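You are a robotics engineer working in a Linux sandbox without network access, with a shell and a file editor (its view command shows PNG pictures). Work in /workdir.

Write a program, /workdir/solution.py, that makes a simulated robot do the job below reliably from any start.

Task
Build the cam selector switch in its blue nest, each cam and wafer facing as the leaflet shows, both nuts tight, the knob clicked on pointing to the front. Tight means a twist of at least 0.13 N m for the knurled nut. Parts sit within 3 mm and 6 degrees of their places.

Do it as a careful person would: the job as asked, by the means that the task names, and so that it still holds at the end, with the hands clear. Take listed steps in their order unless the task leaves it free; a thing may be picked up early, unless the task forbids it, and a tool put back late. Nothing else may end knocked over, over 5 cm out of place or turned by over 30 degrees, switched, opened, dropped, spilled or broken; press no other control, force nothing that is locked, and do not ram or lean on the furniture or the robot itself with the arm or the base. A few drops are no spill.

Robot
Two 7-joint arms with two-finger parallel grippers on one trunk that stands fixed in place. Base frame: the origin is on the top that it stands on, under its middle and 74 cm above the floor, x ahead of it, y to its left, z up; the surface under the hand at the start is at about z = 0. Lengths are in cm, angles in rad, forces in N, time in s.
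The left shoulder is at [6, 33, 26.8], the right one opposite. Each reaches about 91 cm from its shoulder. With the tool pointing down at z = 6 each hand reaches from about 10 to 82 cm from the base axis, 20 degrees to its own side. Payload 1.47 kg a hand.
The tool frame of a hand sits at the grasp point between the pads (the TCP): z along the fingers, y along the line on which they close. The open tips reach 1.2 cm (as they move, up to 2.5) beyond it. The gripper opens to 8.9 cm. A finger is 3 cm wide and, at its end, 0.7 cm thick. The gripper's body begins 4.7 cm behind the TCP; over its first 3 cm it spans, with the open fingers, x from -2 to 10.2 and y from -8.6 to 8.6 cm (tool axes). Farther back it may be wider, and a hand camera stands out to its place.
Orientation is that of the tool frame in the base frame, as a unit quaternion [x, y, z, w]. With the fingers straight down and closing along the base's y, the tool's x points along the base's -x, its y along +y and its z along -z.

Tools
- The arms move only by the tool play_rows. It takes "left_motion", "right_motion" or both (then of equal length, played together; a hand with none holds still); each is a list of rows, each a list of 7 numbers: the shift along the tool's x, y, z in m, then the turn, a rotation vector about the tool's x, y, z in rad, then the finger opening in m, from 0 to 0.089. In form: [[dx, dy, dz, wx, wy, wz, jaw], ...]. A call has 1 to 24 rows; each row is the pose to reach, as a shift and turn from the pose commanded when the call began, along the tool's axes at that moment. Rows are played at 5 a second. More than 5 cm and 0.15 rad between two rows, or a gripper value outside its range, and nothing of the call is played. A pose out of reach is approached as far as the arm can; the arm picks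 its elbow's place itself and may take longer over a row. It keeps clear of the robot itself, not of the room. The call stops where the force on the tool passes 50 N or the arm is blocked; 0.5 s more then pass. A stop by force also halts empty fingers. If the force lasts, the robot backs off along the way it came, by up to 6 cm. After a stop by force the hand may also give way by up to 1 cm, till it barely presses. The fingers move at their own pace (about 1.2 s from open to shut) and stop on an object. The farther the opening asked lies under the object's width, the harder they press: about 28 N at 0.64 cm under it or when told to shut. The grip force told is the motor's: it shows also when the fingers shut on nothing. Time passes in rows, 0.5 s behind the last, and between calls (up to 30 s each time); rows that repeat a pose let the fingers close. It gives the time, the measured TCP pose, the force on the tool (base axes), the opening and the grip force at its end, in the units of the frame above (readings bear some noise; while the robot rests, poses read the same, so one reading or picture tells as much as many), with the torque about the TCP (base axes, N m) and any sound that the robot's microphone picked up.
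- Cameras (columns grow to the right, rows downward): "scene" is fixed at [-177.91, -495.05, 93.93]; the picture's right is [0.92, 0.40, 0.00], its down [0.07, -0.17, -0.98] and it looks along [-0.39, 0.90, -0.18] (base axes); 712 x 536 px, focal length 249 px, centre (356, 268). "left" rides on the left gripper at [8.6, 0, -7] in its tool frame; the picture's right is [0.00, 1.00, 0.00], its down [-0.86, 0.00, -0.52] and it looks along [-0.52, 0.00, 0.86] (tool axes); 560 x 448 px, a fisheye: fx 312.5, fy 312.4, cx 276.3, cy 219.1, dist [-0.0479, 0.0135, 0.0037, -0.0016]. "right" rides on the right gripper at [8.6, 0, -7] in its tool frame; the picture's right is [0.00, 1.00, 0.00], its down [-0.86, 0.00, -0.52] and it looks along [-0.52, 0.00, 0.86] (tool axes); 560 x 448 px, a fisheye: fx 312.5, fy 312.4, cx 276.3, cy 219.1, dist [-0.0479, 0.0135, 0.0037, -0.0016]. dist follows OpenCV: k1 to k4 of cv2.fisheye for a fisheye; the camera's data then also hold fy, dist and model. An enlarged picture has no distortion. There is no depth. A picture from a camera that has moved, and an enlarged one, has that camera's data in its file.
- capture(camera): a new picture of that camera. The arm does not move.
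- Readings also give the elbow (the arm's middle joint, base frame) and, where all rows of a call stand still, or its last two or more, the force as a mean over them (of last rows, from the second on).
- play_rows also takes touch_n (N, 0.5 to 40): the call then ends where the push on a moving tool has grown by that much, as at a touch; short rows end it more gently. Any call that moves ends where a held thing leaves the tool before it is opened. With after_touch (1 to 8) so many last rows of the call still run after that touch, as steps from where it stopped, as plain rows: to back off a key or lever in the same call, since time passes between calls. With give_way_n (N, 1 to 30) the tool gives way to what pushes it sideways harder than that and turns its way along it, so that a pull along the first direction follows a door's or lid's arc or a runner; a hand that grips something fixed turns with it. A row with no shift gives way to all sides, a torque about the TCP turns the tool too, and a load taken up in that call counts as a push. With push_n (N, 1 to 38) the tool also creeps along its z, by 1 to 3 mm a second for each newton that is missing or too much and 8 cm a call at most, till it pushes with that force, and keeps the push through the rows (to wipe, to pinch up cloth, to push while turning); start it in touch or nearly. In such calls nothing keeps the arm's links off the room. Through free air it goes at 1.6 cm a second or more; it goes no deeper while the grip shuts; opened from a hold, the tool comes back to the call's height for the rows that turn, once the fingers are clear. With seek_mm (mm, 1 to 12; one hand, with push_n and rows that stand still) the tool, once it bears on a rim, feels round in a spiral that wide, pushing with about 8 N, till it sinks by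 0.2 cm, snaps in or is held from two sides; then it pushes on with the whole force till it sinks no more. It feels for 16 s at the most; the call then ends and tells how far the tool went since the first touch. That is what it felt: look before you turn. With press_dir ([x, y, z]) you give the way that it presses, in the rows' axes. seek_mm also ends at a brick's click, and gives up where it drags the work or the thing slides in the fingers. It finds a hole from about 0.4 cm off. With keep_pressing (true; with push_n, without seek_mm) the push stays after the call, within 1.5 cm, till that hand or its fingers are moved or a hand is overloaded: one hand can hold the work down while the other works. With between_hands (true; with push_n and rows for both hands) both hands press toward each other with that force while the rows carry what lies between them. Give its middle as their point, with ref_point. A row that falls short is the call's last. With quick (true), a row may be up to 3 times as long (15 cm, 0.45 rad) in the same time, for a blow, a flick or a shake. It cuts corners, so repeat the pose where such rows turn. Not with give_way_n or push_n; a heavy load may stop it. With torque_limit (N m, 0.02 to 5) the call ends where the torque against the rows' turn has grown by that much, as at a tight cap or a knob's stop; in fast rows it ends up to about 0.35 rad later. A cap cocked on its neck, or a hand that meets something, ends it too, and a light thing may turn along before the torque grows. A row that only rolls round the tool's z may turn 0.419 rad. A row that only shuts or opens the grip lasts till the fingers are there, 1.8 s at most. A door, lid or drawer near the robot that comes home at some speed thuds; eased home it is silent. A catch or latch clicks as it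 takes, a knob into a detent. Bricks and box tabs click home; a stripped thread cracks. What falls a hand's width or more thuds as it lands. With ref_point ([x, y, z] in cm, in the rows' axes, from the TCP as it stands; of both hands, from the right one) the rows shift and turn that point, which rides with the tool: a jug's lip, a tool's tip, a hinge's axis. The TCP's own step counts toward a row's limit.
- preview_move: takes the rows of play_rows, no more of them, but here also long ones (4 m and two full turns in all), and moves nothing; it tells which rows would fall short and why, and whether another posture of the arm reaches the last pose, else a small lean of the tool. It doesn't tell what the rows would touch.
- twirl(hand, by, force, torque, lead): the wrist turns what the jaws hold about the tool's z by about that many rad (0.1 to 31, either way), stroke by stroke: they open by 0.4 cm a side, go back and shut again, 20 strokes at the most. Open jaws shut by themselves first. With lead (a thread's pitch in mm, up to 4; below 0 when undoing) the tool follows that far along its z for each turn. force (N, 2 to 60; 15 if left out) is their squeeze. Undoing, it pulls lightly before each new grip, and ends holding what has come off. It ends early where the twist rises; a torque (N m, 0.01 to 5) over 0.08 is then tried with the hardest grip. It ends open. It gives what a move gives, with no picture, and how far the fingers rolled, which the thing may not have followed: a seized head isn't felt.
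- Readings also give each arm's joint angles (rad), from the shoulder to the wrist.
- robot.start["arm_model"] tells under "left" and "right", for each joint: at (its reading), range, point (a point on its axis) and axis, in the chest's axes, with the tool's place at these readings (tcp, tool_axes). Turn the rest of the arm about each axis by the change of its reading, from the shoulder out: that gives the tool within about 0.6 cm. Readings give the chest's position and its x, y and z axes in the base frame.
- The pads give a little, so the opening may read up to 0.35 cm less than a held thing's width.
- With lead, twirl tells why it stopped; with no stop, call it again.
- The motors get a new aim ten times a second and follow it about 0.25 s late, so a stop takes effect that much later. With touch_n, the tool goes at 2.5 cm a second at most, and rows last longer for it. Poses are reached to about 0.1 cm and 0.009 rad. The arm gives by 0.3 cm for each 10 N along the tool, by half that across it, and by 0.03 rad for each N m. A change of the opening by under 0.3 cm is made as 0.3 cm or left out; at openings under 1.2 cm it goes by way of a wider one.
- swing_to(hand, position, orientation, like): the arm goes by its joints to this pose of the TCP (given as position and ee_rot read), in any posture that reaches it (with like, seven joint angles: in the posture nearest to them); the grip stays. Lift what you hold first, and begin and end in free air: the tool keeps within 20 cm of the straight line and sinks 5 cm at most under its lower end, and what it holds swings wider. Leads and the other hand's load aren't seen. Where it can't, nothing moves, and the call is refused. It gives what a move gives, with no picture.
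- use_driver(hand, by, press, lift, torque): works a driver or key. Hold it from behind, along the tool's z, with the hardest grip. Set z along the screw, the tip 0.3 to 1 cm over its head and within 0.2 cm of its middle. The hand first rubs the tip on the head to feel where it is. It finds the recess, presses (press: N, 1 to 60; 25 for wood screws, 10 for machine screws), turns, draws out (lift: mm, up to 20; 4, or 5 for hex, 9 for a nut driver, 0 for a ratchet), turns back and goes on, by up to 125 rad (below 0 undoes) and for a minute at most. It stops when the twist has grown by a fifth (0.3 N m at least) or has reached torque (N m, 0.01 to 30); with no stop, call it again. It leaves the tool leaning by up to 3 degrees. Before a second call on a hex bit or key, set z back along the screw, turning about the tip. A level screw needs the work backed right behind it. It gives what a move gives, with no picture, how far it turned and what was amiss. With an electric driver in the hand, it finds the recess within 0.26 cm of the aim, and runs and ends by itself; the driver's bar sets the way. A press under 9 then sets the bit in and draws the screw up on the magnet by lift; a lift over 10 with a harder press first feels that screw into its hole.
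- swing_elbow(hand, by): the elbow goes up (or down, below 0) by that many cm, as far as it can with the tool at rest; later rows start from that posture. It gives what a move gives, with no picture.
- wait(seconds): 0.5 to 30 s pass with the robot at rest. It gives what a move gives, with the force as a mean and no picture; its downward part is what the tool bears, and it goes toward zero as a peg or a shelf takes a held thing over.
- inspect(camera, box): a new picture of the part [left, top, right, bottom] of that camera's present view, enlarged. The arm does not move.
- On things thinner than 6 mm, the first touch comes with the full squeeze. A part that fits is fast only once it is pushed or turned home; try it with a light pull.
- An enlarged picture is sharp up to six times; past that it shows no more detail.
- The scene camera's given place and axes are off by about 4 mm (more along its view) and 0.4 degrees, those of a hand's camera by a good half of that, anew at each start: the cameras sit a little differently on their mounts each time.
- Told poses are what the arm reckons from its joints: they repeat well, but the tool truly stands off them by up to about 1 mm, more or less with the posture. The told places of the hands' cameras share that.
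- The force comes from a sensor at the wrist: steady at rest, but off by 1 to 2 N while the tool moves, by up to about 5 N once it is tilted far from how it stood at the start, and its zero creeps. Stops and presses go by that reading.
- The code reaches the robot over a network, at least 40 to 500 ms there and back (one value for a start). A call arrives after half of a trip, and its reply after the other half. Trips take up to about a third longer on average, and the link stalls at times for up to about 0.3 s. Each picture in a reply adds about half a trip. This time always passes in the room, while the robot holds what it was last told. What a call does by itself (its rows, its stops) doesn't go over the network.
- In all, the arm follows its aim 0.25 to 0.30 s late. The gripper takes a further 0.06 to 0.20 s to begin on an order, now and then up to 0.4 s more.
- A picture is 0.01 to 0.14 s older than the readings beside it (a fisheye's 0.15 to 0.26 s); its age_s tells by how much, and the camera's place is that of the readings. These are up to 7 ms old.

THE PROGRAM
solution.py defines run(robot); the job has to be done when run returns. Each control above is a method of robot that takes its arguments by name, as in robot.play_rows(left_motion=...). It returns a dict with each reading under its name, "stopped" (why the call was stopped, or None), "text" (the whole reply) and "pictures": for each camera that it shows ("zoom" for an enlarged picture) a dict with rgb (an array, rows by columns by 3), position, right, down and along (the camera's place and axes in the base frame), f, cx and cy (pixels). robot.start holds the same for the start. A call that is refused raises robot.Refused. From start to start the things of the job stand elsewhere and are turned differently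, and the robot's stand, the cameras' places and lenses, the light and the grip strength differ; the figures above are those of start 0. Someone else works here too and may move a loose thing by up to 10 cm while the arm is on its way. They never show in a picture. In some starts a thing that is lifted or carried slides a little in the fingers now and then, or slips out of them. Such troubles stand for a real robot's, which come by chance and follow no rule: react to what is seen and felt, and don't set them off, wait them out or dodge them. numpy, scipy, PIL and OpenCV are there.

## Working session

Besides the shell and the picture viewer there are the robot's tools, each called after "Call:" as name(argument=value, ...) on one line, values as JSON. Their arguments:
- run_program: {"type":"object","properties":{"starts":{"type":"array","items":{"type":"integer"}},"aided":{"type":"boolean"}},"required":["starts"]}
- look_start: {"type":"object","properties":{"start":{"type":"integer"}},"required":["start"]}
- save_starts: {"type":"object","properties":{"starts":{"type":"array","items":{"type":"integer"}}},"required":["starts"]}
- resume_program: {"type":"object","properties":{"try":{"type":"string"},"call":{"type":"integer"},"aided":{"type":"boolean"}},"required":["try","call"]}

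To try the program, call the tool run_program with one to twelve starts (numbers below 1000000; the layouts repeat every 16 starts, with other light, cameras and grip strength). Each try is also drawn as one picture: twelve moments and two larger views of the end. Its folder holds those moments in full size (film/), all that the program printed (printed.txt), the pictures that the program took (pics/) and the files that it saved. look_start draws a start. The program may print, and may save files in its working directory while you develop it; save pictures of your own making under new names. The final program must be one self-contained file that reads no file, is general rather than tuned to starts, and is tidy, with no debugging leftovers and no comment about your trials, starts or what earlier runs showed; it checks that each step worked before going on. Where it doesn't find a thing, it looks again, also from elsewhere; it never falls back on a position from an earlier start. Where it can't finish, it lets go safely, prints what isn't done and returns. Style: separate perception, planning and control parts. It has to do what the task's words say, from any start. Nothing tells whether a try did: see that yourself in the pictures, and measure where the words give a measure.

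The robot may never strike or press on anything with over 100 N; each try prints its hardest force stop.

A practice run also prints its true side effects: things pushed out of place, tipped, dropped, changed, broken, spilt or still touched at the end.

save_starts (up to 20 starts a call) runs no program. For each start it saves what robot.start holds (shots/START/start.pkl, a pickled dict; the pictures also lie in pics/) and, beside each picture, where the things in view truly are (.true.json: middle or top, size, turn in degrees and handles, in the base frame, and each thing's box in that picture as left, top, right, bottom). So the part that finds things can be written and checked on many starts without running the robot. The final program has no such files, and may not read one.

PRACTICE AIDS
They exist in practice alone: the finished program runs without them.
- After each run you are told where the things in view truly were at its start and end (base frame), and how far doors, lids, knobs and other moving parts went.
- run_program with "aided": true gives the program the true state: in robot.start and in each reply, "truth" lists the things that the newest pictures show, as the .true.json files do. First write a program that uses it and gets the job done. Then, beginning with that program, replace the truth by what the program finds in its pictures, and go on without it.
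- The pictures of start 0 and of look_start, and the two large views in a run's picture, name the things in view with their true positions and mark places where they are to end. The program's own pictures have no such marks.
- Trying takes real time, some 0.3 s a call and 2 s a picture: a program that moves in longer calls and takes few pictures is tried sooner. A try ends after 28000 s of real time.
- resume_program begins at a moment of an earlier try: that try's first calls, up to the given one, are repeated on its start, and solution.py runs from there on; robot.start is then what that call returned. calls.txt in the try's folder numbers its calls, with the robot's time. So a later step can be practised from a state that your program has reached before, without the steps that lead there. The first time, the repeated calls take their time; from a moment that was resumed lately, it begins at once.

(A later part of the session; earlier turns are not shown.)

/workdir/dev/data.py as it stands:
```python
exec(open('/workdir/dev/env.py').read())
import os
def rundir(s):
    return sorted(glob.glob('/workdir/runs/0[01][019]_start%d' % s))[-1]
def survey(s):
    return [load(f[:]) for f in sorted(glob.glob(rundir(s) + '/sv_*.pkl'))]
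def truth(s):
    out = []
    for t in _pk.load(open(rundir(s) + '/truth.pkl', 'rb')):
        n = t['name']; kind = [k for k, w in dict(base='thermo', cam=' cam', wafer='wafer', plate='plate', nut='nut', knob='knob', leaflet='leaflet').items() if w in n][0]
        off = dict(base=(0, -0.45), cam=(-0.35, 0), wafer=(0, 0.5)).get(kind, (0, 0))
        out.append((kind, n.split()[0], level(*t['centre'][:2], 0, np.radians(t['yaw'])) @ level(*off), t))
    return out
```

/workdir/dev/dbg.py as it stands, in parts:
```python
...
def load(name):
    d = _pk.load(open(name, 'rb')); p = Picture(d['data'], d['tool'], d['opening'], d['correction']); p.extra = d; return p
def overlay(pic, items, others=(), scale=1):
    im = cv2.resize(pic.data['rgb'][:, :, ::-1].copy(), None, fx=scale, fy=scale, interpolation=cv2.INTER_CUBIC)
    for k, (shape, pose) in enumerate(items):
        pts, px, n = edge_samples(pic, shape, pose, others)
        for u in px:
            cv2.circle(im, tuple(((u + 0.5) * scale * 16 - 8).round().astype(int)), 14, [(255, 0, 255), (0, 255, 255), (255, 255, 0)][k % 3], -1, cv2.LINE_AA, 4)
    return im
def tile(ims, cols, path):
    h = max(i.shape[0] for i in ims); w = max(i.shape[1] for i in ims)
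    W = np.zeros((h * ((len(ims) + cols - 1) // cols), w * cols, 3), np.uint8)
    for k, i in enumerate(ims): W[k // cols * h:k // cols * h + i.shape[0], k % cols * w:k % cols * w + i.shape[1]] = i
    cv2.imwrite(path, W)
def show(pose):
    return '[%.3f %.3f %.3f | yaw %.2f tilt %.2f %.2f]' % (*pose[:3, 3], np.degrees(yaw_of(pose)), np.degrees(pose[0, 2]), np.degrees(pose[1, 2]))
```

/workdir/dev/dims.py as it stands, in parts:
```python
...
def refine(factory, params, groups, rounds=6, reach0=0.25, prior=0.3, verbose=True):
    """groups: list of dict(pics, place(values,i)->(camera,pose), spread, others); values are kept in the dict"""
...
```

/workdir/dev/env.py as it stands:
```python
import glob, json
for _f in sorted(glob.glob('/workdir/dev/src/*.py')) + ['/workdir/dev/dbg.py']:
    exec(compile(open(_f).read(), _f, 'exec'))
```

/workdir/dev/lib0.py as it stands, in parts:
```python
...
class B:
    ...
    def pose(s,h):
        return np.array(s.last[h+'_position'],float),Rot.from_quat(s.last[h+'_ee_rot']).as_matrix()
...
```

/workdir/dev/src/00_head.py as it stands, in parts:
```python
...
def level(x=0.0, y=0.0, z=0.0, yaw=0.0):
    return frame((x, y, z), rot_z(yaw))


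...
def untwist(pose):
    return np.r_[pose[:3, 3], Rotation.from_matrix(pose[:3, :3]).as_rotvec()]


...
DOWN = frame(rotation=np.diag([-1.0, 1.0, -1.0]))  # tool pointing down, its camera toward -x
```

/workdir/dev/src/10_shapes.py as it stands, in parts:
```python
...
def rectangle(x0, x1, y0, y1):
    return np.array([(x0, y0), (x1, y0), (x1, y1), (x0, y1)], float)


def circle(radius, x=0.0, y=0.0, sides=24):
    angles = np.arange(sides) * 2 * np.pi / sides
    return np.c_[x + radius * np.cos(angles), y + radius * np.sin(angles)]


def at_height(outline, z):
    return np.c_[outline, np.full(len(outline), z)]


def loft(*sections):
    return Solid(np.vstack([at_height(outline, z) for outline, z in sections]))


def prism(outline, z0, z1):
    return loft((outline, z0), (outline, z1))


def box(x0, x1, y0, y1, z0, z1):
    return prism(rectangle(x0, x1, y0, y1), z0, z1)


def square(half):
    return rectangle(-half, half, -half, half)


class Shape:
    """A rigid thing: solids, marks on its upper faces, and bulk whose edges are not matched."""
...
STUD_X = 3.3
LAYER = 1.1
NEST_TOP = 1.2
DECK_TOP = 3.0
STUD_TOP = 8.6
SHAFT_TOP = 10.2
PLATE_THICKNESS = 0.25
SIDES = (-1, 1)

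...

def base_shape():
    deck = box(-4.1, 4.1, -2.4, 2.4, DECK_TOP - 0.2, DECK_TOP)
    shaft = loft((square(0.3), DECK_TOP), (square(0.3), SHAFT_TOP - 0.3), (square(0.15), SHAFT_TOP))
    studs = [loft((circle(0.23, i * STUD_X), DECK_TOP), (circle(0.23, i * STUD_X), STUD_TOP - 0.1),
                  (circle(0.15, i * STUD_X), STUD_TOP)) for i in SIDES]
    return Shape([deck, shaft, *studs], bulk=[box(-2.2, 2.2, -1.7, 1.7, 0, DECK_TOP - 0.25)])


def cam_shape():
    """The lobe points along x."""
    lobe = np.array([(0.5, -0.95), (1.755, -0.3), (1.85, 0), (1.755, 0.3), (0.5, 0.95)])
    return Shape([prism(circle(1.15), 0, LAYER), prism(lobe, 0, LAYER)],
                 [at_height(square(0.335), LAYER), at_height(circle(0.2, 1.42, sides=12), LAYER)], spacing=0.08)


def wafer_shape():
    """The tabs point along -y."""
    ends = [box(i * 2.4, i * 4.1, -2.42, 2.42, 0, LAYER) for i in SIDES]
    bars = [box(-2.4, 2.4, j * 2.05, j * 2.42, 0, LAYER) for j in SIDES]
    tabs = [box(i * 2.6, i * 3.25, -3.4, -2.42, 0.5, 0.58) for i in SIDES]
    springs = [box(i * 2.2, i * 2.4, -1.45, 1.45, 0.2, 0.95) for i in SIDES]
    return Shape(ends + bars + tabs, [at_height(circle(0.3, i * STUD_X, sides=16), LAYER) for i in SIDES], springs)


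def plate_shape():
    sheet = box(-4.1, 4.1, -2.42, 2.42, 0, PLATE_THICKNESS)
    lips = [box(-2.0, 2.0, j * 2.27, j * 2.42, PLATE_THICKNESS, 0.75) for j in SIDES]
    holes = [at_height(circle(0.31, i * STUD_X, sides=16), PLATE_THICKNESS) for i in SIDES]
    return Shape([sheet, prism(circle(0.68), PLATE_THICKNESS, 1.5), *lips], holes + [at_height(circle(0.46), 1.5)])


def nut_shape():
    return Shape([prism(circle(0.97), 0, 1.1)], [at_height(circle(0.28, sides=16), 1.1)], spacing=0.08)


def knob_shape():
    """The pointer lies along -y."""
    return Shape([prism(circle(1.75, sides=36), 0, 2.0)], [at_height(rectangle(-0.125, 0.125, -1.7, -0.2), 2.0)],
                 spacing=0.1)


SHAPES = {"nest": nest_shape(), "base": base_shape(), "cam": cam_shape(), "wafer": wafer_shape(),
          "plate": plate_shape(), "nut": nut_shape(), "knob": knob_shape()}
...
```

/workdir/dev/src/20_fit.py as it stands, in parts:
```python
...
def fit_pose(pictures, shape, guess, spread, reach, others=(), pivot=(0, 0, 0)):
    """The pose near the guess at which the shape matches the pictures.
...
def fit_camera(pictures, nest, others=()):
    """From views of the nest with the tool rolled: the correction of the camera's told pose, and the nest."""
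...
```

View /tmp/a.png

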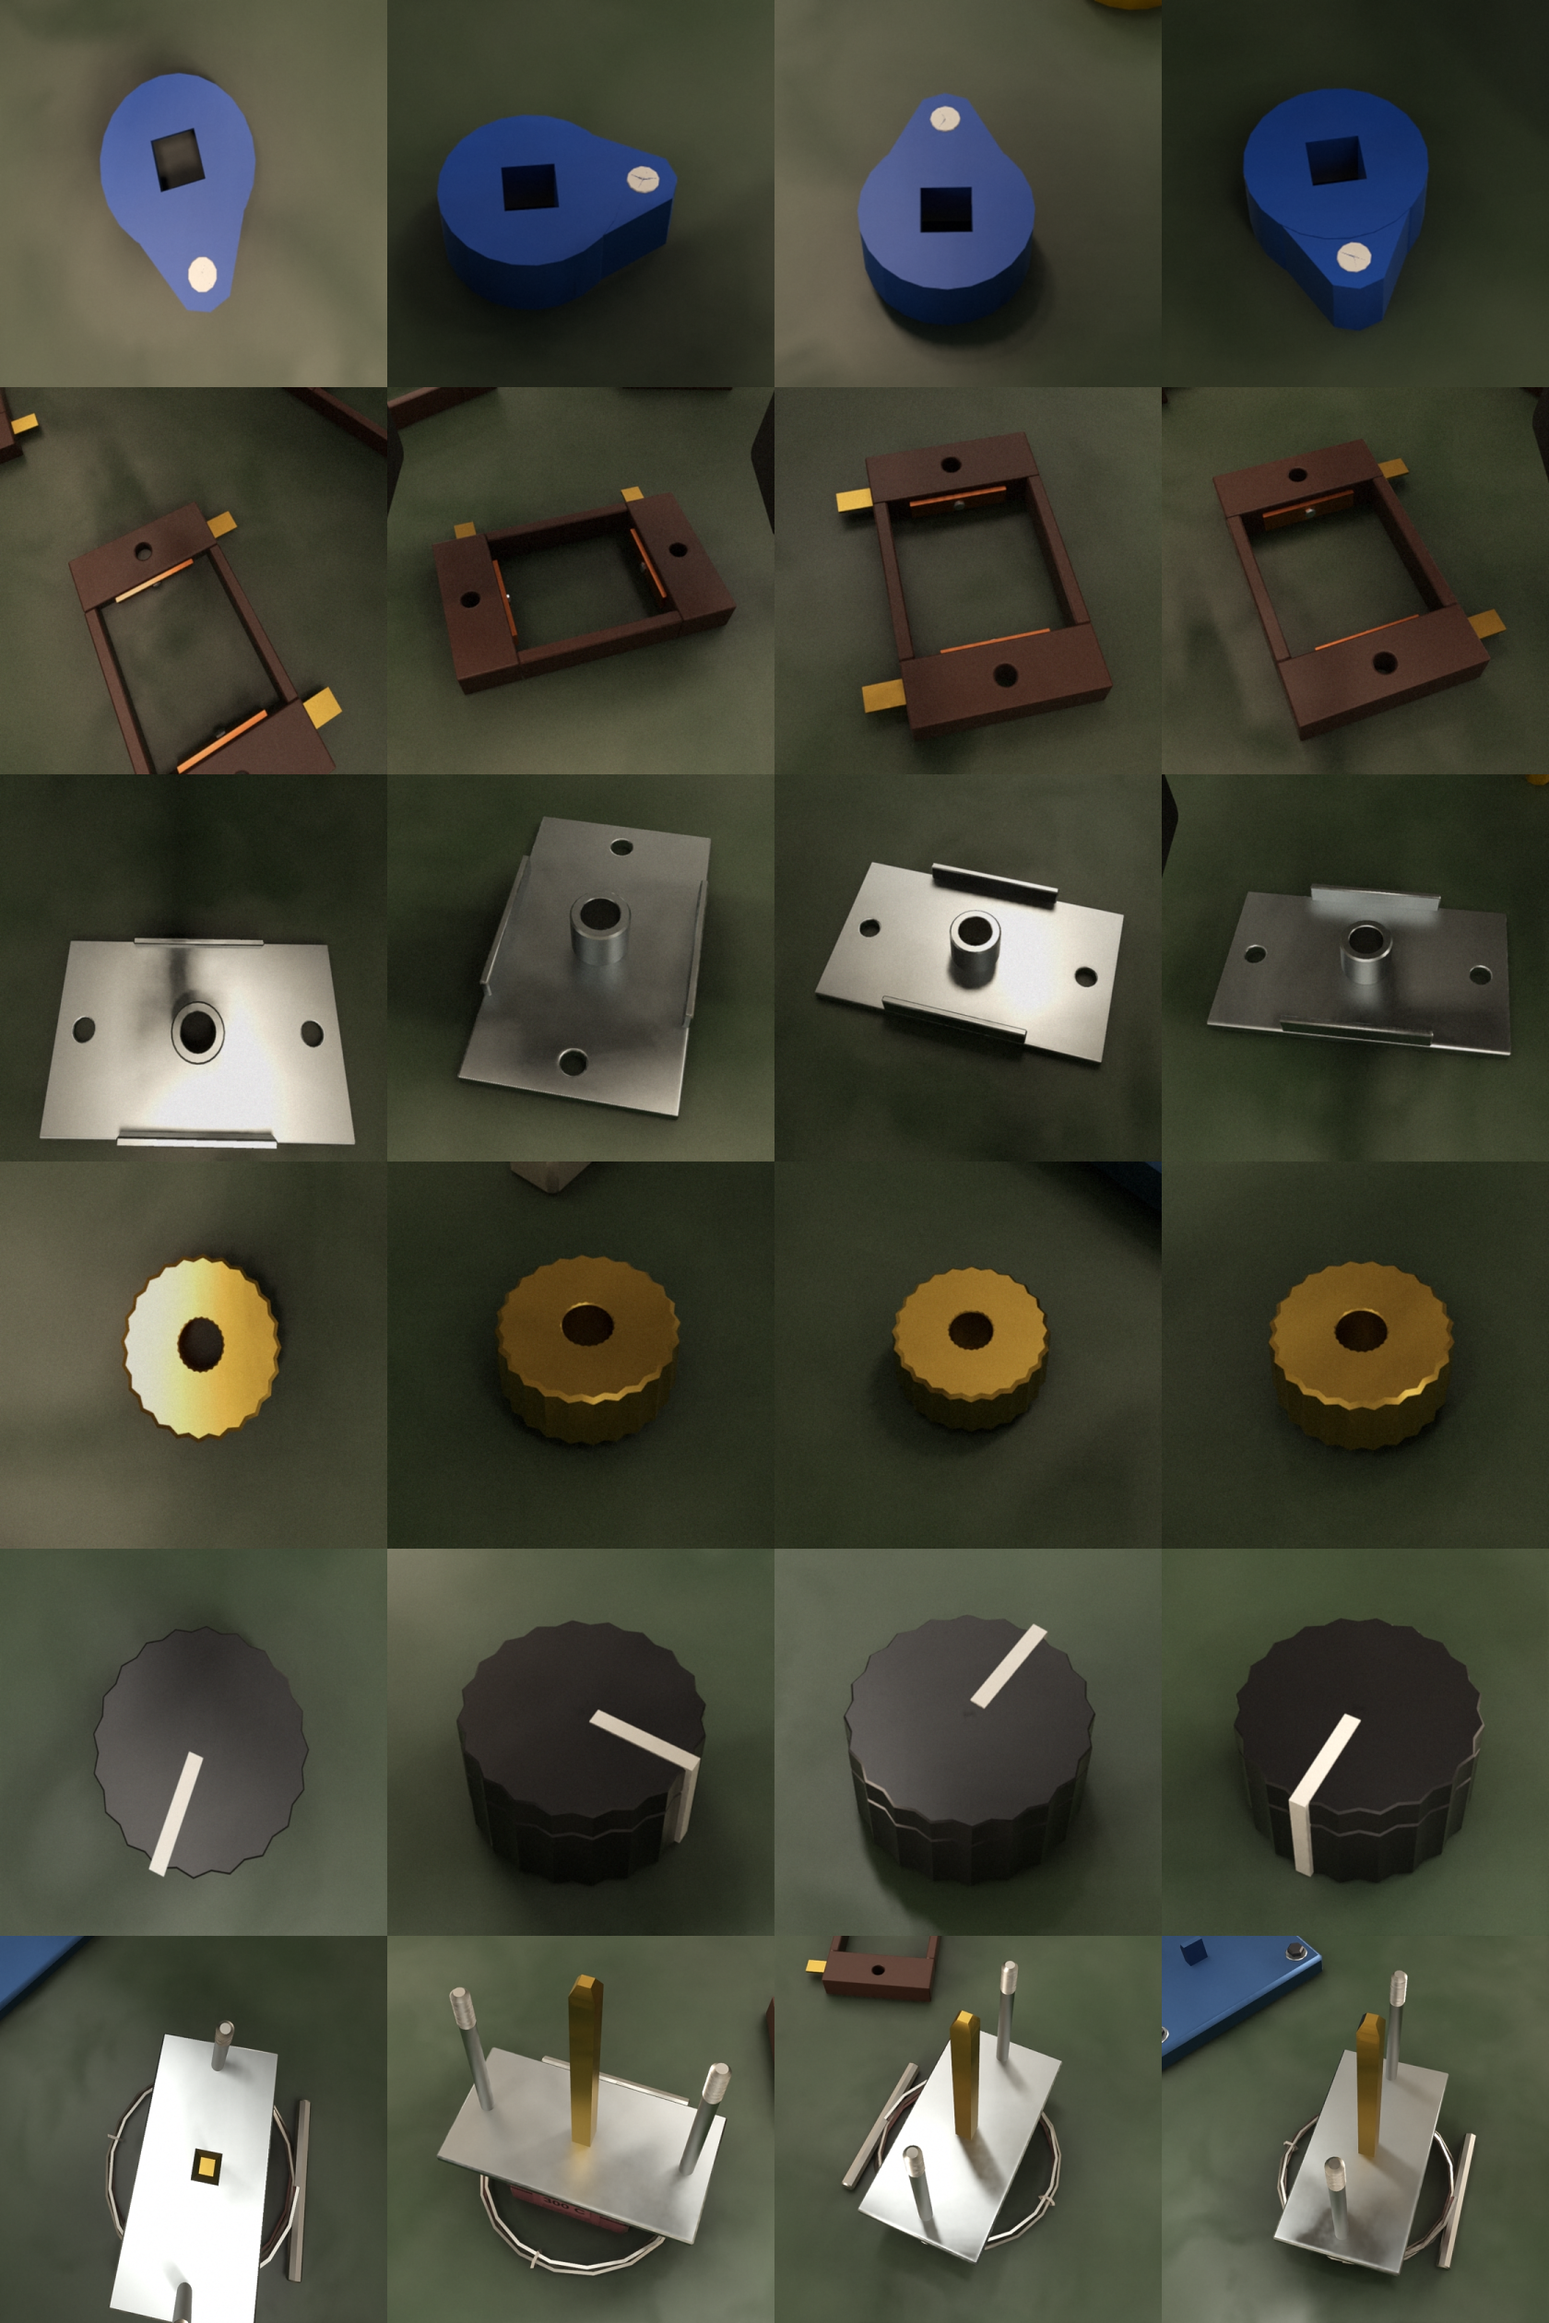

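```bash
cd /workdir; cat > /tmp/t.py <<'E'
exec(open('/workdir/dev/data.py').read()); exec(open('/workdir/dev/dims.py').read())
import sys
def groups_for(kind,shape,free_z=0.05):
    gs=[]
    for d in sorted(glob.glob('runs/012_start*')):
        pics=[load(f) for f in sorted(glob.glob(d+'/part_%s_*'%kind))]
        if len(pics)<3: continue
        f=fit_pose(pics,shape,pics[0].extra['guess'],[.5,.5,0,0,0,0.05 if kind!='nut' else 0],0.4)
        if f.share<0.4: print('skip',d,f.share); continue
        def place(v,i,pics=pics,f=f,told=[p.pose.copy() for p in pics]):
            return level(*v[4+3*i:7+3*i])@told[i], f.pose@level(v[0],v[1],v[2],v[3])
        gs.append(dict(pics=pics,place=place,spread=[.5,.5,free_z,0.05 if kind!='nut' else 0]+[0.03]*3*len(pics),name=d))
    return gs
def cam(R,h,hole,dx,dr,tip,tx,ty,sx,sy):
    lobe = np.array([(0.5, -sy), (tx, -ty), (tip, -0.12),(tip,0.12), (tx, ty), (0.5, sy)])
    return Shape([prism(circle(R), 0, h), prism(lobe, 0, h)],[at_height(square(hole), h), at_height(circle(dr, dx, sides=12), h+0.01)], spacing=0.08)
def wafer(a,b,h,wx,wy,hx,hr,t0,t1,ty,tz):
    ends = [box(i * wx, i * a, -b, b, 0, h) for i in SIDES]
    bars = [box(-wx, wx, j * wy, j * b, 0, h) for j in SIDES]
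    tabs = [box(i * t0, i * t1, -ty, -b, tz-0.08, tz) for i in SIDES]
    springs = [box(i * 2.15, i * 2.4, -1.45, 1.45, 0.2, 0.95) for i in SIDES]
    return Shape(ends + bars + tabs, [at_height(circle(hr, i * hx, sides=16), h) for i in SIDES], springs)
def plate(a,b,t,lx,ly0,ly1,lh,hx,hr,R,r,bh):
    sheet = box(-a, a, -b, b, 0, t)
    lips = [box(-lx, lx, j * ly0, j * ly1, t, lh) for j in SIDES]
    holes = [at_height(circle(hr, i * hx, sides=16), t) for i in SIDES]
    return Shape([sheet, prism(circle(R), t, bh), *lips], holes + [at_height(circle(r), bh)])
def nut(R,h,r):
    return Shape([prism(circle(R), 0, h)], [at_height(circle(r, sides=16), h)], spacing=0.08)
def knob(R,h,w,y0,y1,ph):
    return Shape([prism(circle(R, sides=36), 0, h),box(-w,w,-y1,-y0,0.2,ph)],spacing=0.1)
def base(a,b,top,t,s,tip,taper,stop,sx,sr,tr,tl,stud,ch,chr):
    deck = box(-a, a, -b, b, top - t, top)
    shaft = loft((square(s), top), (square(s), stop - taper), (square(tip), stop))
    studs = [prism(circle(sr, i * sx), top, stud-tl) for i in SIDES]
    ends = [loft((circle(tr, i * sx), stud-tl), (circle(tr, i * sx), stud - ch),(circle(chr, i * sx), stud)) for i in SIDES]
    return Shape([deck, shaft, *studs,*ends], bulk=[box(-2.2, 2.2, -1.7, 1.7, 0, top - 0.25)])
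P=dict(cam=dict(R=1.15,h=1.1,hole=.335,dx=1.42,dr=.2,tip=1.85,tx=1.72,ty=.33,sx=.5,sy=.95),
 wafer=dict(a=4.1,b=2.42,h=1.1,wx=2.4,wy=2.05,hx=3.3,hr=.3,t0=2.6,t1=3.25,ty=3.4,tz=.58),
 plate=dict(a=4.1,b=2.42,t=.2,lx=2,ly0=2.27,ly1=2.42,lh=.75,hx=3.3,hr=.31,R=.68,r=.46,bh=1.5),
 nut=dict(R=.97,h=1.1,r=.28),knob=dict(R=1.75,h=1.98,w=.125,y0=.2,y1=1.83,ph=2.01),
 base=dict(a=4.1,b=2.2,top=2.7,t=.15,s=.3,tip=.15,taper=.3,stop=10.2,sx=3.3,sr=.23,tr=.25,tl=1.0,stud=8.6,ch=.1,chr=.16))
ims=[]
for kind in sys.argv[1:]:
    fac=globals()[kind]; p=P[kind]
    gs=groups_for(kind,fac(**p))
    for k in range(2): p=refine(fac,p,gs,rounds=5,reach0=0.3 if kind=='base' and k==0 else 0.12,verbose=k==1)
    print(kind,[('%.2f'%g['share'],'%.2f'%g['values'][2]) for g in gs])
    g=gs[-2]
    for i in (1,2): g['pics'][i].pose,po=g['place'](g['values'],i); ims.append(overlay(g['pics'][i],[(fac(**p),po)],scale=1))
tile(ims,4,'/tmp/a.png')
E
time python3 /tmp/t.py cam wafer plate nut knob base; cp /tmp/t.py dev/dims_parts.py
```

```text
skip runs/012_start16 0.2324455205811138
share 0.90 med 0.19 R=1.155(0.002) h=1.058(0.006) hole=0.335(0.002) dx=1.422(0.005) dr=0.203(0.003) tip=1.826(0.006) tx=1.749(0.009) ty=0.305(0.007) sx=0.500(0.300) sy=0.962(0.008)
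cam [('0.98', '0.01'), ('0.64', '-0.01'), ('0.99', '0.04'), ('0.99', '0.02')]
skip runs/012_start30 0.20644139387539598
share 0.91 med 0.53 a=4.100(0.006) b=2.435(0.004) h=1.073(0.012) wx=2.420(0.005) wy=2.076(0.004) hx=3.309(0.009) hr=0.297(0.006) t0=2.683(0.008) t1=3.331(0.009) ty=3.464(0.014) tz=0.601(0.017)
wafer [('0.75', '-0.05'), ('0.98', '-0.01'), ('0.98', '-0.01')]
share 0.89 med 0.56 a=4.108(0.006) b=2.428(0.005) t=0.244(0.023) lx=1.998(0.009) ly0=2.295(0.005) ly1=2.435(0.005) lh=0.839(0.022) hx=3.307(0.009) hr=0.309(0.006) R=0.673(0.006) r=0.475(0.006) bh=1.420(0.024)
plate [('0.84', '-0.04'), ('0.92', '0.05'), ('0.93', '0.04')]
share 0.73 med 1.51 R=0.968(0.003) h=1.035(0.016) r=0.291(0.005)
nut [('0.73', '0.01'), ('0.73', '0.03')]
skip runs/012_start16 0.38470066518847007
share 0.75 med 1.12 R=1.746(0.002) h=2.017(0.012) w=0.128(0.002) y0=0.209(0.008) y1=1.866(0.005) ph=2.074(0.012)
knob [('0.77', '-0.02'), ('0.58', '-0.05'), ('0.82', '-0.00'), ('0.82', '0.01')]
share 0.91 med 0.34 a=4.060(0.005) b=2.158(0.003) top=2.863(0.030) t=0.014(0.022) s=0.303(0.002) tip=0.155(0.006) taper=0.312(0.031) stop=10.225(0.029) sx=3.310(0.004) sr=0.230(0.002) tr=0.251(0.004) tl=1.204(0.016) stud=8.527(0.027) ch=0.136(0.020) chr=0.151(0.003)
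base [('0.74', '0.00'), ('0.98', '-0.00'), ('0.90', '-0.02'), ('0.97', '0.02'), ('0.97', '0.00')]
real	0m17.952s
user	0m17.946s
sys	0m0.124s
```

View /tmp/a.png

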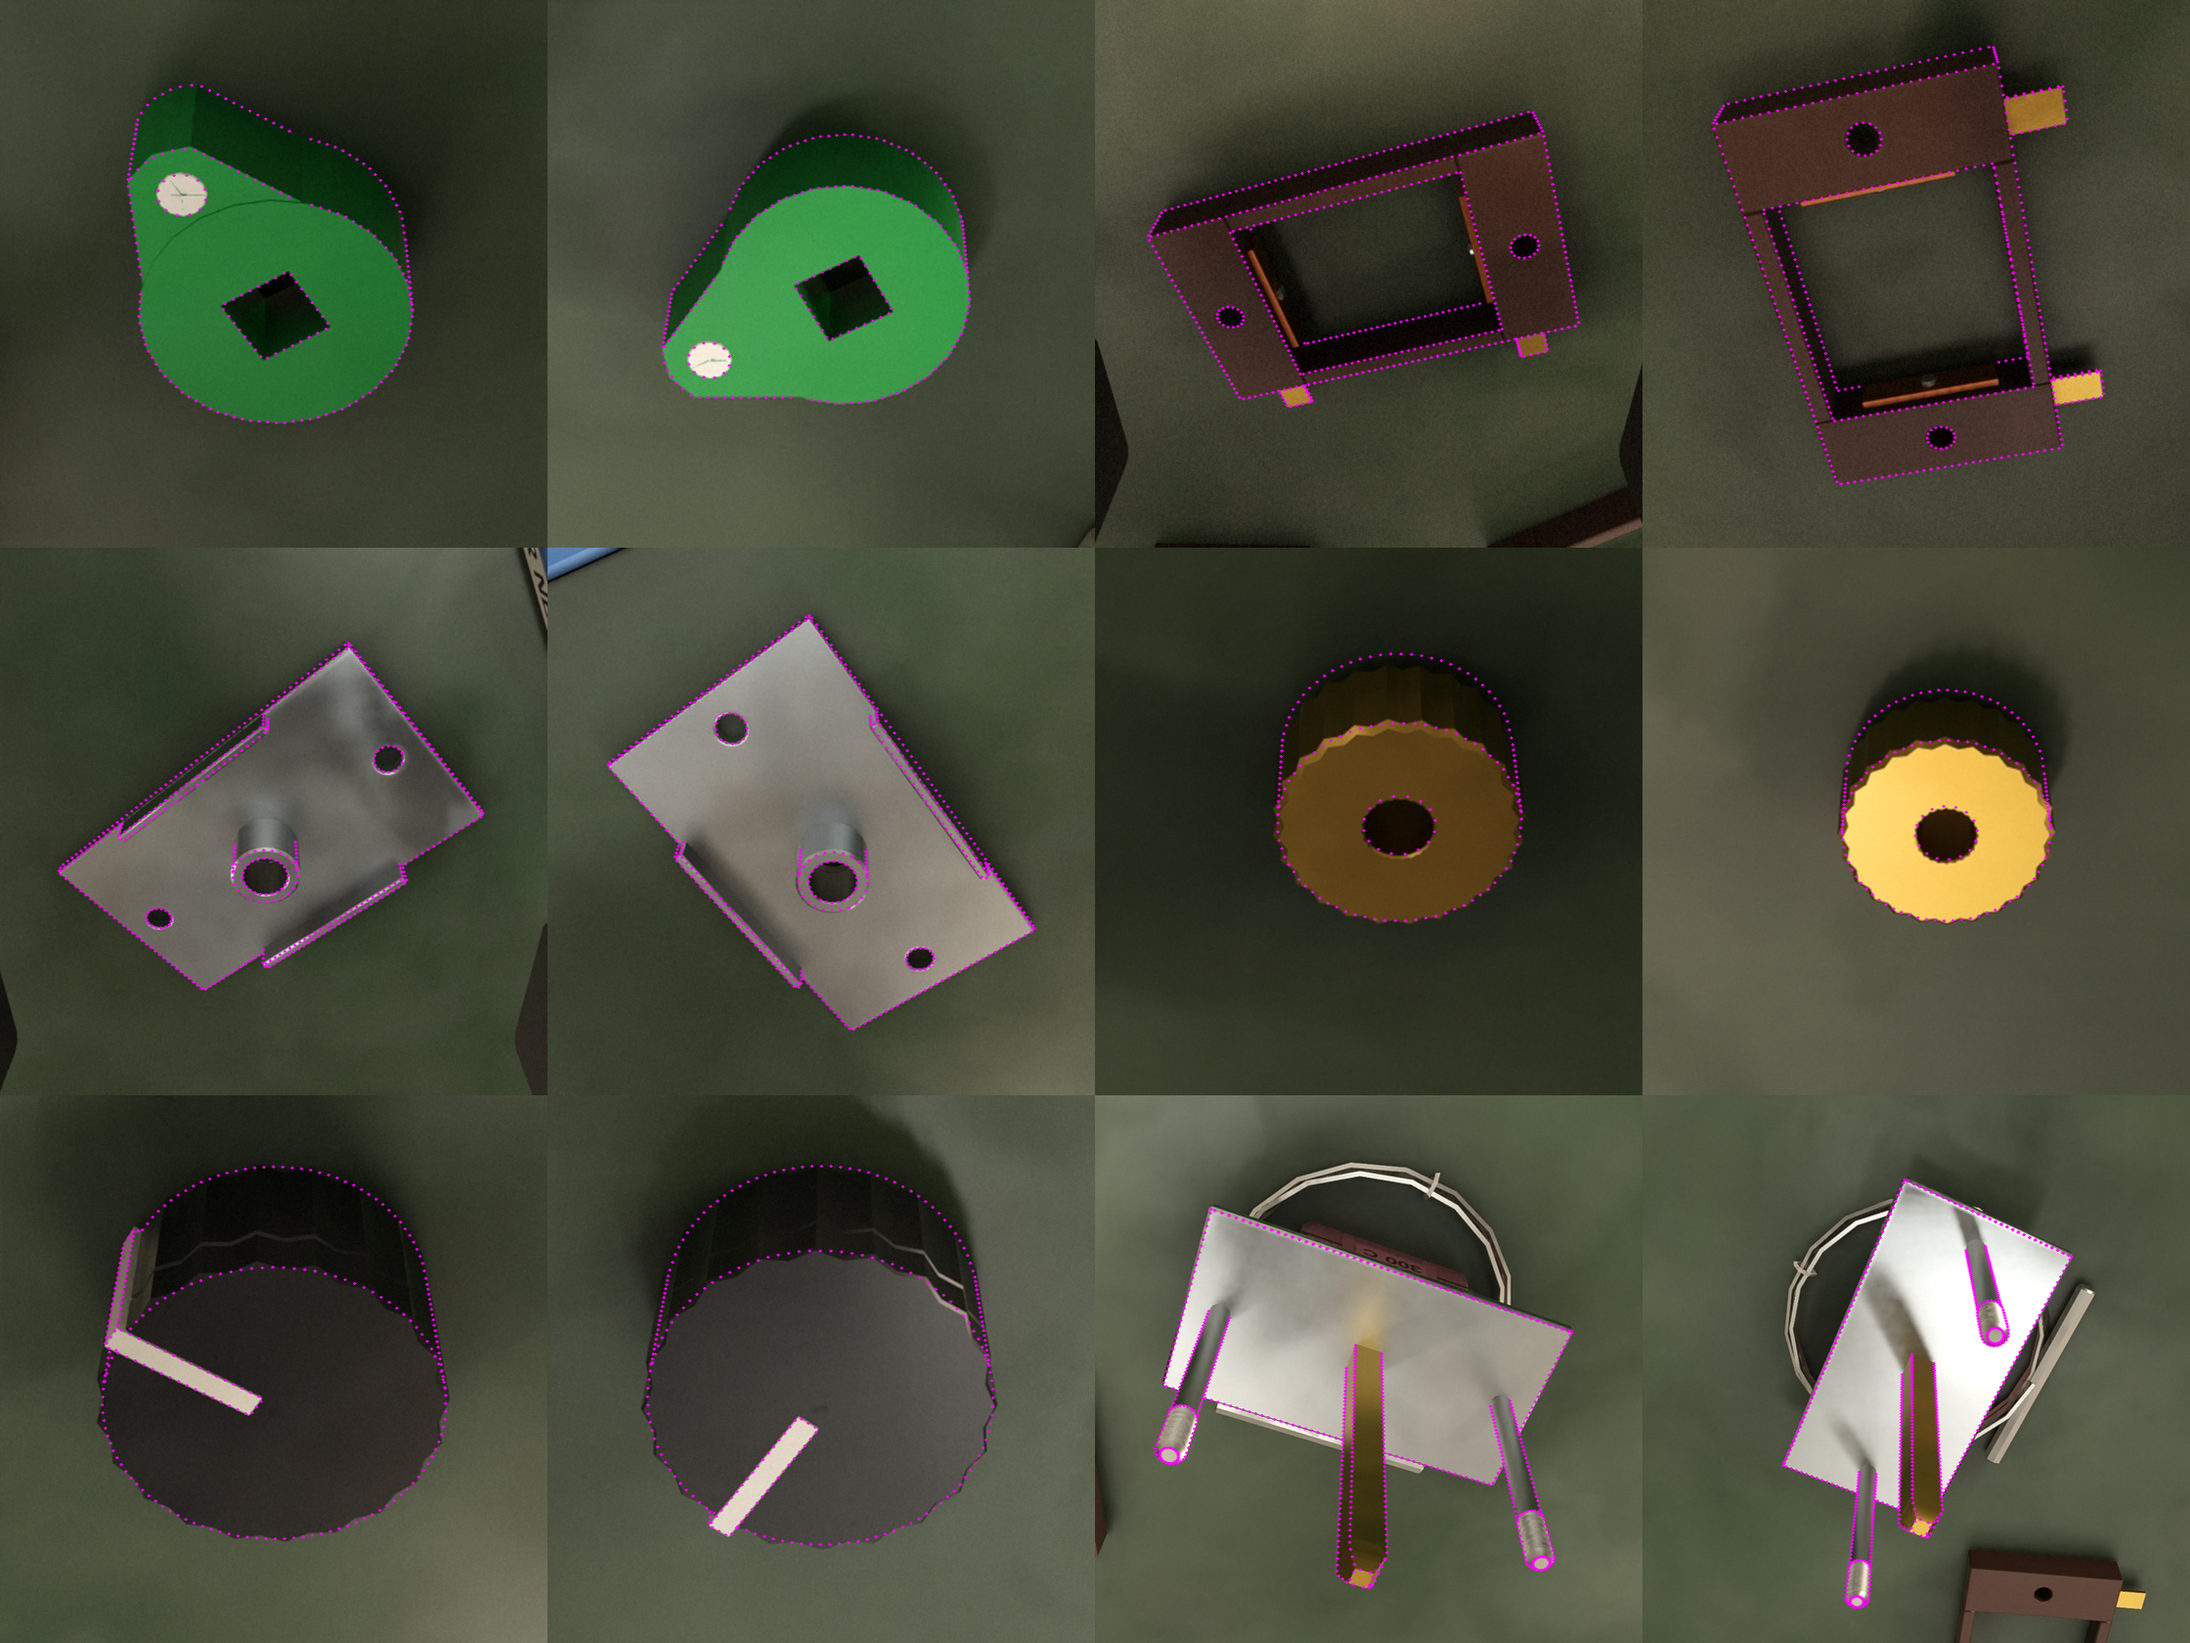

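```bash
cd /workdir; python3 - <<'E'
s=open('dev/src/10_shapes.py').read()
i=s.index("def base_shape"); j=s.index("SHAPES = {")
s=s[:i]+'''def base_shape():
    """The bulb lies behind it, along +y."""
    deck = loft((rectangle(-4.1, 4.1, -2.2, 2.2), DECK_TOP - 0.04), (rectangle(-4.06, 4.06, -2.16, 2.16), DECK_TOP))
    shaft = loft((square(0.3), DECK_TOP), (square(0.3), SHAFT_TOP - 0.3), (square(0.155), SHAFT_TOP))
    studs = [prism(circle(0.23, i * STUD_X), DECK_TOP, STUD_TOP - 1.2) for i in SIDES]
    threads = [loft((circle(0.25, i * STUD_X), STUD_TOP - 1.2), (circle(0.25, i * STUD_X), STUD_TOP - 0.13),
                    (circle(0.15, i * STUD_X), STUD_TOP)) for i in SIDES]
    return Shape([deck, shaft, *studs, *threads], bulk=[box(-2.2, 2.2, -1.7, 1.7, 0, DECK_TOP - 0.1)])


def cam_shape():
    """The lobe points along x."""
    half = np.array([(0.5, 0.96), (1.75, 0.305), (1.826, 0.12)])
    return Shape([prism(circle(1.155), 0, CAM_HEIGHT), prism(np.r_[half, half * (1, -1)], 0, CAM_HEIGHT)],
                 [at_height(square(0.335), CAM_HEIGHT), at_height(circle(0.2, 1.42, sides=12), CAM_HEIGHT + 0.01)],
                 spacing=0.08)


def wafer_shape():
    """The tabs point along -y."""
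    ends = [box(i * 2.42, i * 4.1, -2.43, 2.43, 0, LAYER) for i in SIDES]
    bars = [box(-2.42, 2.42, j * 2.075, j * 2.43, 0, LAYER) for j in SIDES]
    tabs = [box(i * 2.68, i * 3.33, -3.46, -2.43, 0.53, 0.6) for i in SIDES]
    springs = [box(i * 2.15, i * 2.42, -1.45, 1.45, 0.2, 0.95) for i in SIDES]
    return Shape(ends + bars + tabs, [at_height(circle(0.3, i * STUD_X, sides=16), LAYER) for i in SIDES], springs)


def plate_shape():
    sheet = box(-4.1, 4.1, -2.43, 2.43, 0, PLATE_THICKNESS)
    lips = [box(-2.0, 2.0, j * 2.29, j * 2.435, PLATE_THICKNESS, 0.83) for j in SIDES]
    holes = [at_height(circle(0.31, i * STUD_X, sides=16), PLATE_THICKNESS) for i in SIDES]
    return Shape([sheet, prism(circle(0.675), PLATE_THICKNESS, 1.42), *lips], holes + [at_height(circle(0.475), 1.42)])


def nut_shape():
    return Shape([prism(circle(0.97), 0.27, NUT_HEIGHT)], [at_height(circle(0.29, sides=16), NUT_HEIGHT)],
                 [prism(circle(0.5, sides=12), 0, 0.24)], 0.08)


def knob_shape():
    """The pointer lies along -y."""
    return Shape([prism(circle(1.746, sides=36), 0, KNOB_HEIGHT), box(-0.128, 0.128, -1.865, -0.21, 0.2, 2.06)],
                 spacing=0.1)


'''+s[j:]
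s=s.replace('''LAYER = 1.1
NEST_TOP = 1.2
DECK_TOP = 3.0
STUD_TOP = 8.6
SHAFT_TOP = 10.2
PLATE_THICKNESS = 0.25
''','''LAYER = 1.09
CAM_HEIGHT = 1.07
NUT_HEIGHT = 1.08
KNOB_HEIGHT = 2.0
PLATE_THICKNESS = 0.22
NEST_TOP = 1.2
DECK_TOP = 2.84
STUD_TOP = 8.5
SHAFT_TOP = 10.2
''')
open('dev/src/10_shapes.py','w').write(s)
E
cat > /tmp/t.py <<'E'
exec(open('/workdir/dev/data.py').read())
pics=[load(f) for f in sorted(glob.glob('runs/012_start16/cal_right*'))]
nest=pics[0].extra['guess']
c,f=fit_camera(pics,nest); print(untwist(c),show(f.pose),f.share)
for p in pics:
    g=fit_pose([p],SHAPES['nest'],f.pose,[.5,.5,0,0,0,0.05],0.3); print(show(g.pose),g.share,p.data['age_s'],show(p.tool@DOWN))
ims=[overlay(p,[(SHAPES['nest'],f.pose)]) for p in pics]
ims+= [load(f).data['rgb'][:,:,::-1] for f in sorted(glob.glob('runs/012_start16/part_knob*'))[:3]]
tile(ims,4,'/tmp/a.png')
E
python3 /tmp/t.py
```

```text
[ 0.036 -0.023  0.329 -0.002 -0.005 -0.004] [30.412 -3.026 0.000 | yaw -90.06 tilt 0.00 0.00] 0.746046511627907
[30.417 -3.065 0.000 | yaw -90.11 tilt 0.00 0.00] 0.6186046511627907 0.232 [30.480 -3.130 17.960 | yaw -129.65 tilt 0.07 0.21]
[30.384 -3.048 0.000 | yaw -90.30 tilt 0.00 0.00] 0.7749419953596288 0.203 [30.510 -3.140 17.960 | yaw -37.71 tilt -0.18 -0.07]
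[30.401 -3.012 0.000 | yaw -89.97 tilt 0.00 0.00] 0.6009280742459396 0.206 [30.490 -3.160 17.960 | yaw 138.84 tilt 0.19 -0.00]
[30.417 -3.022 0.000 | yaw -89.95 tilt 0.00 0.00] 0.7546728971962616 0.208 [30.490 -3.160 8.990 | yaw 138.84 tilt 0.18 -0.03]
[30.413 -3.032 0.000 | yaw -90.28 tilt 0.00 0.00] 0.7813953488372093 0.204 [30.460 -3.150 8.970 | yaw -37.82 tilt -0.07 -0.03]
```

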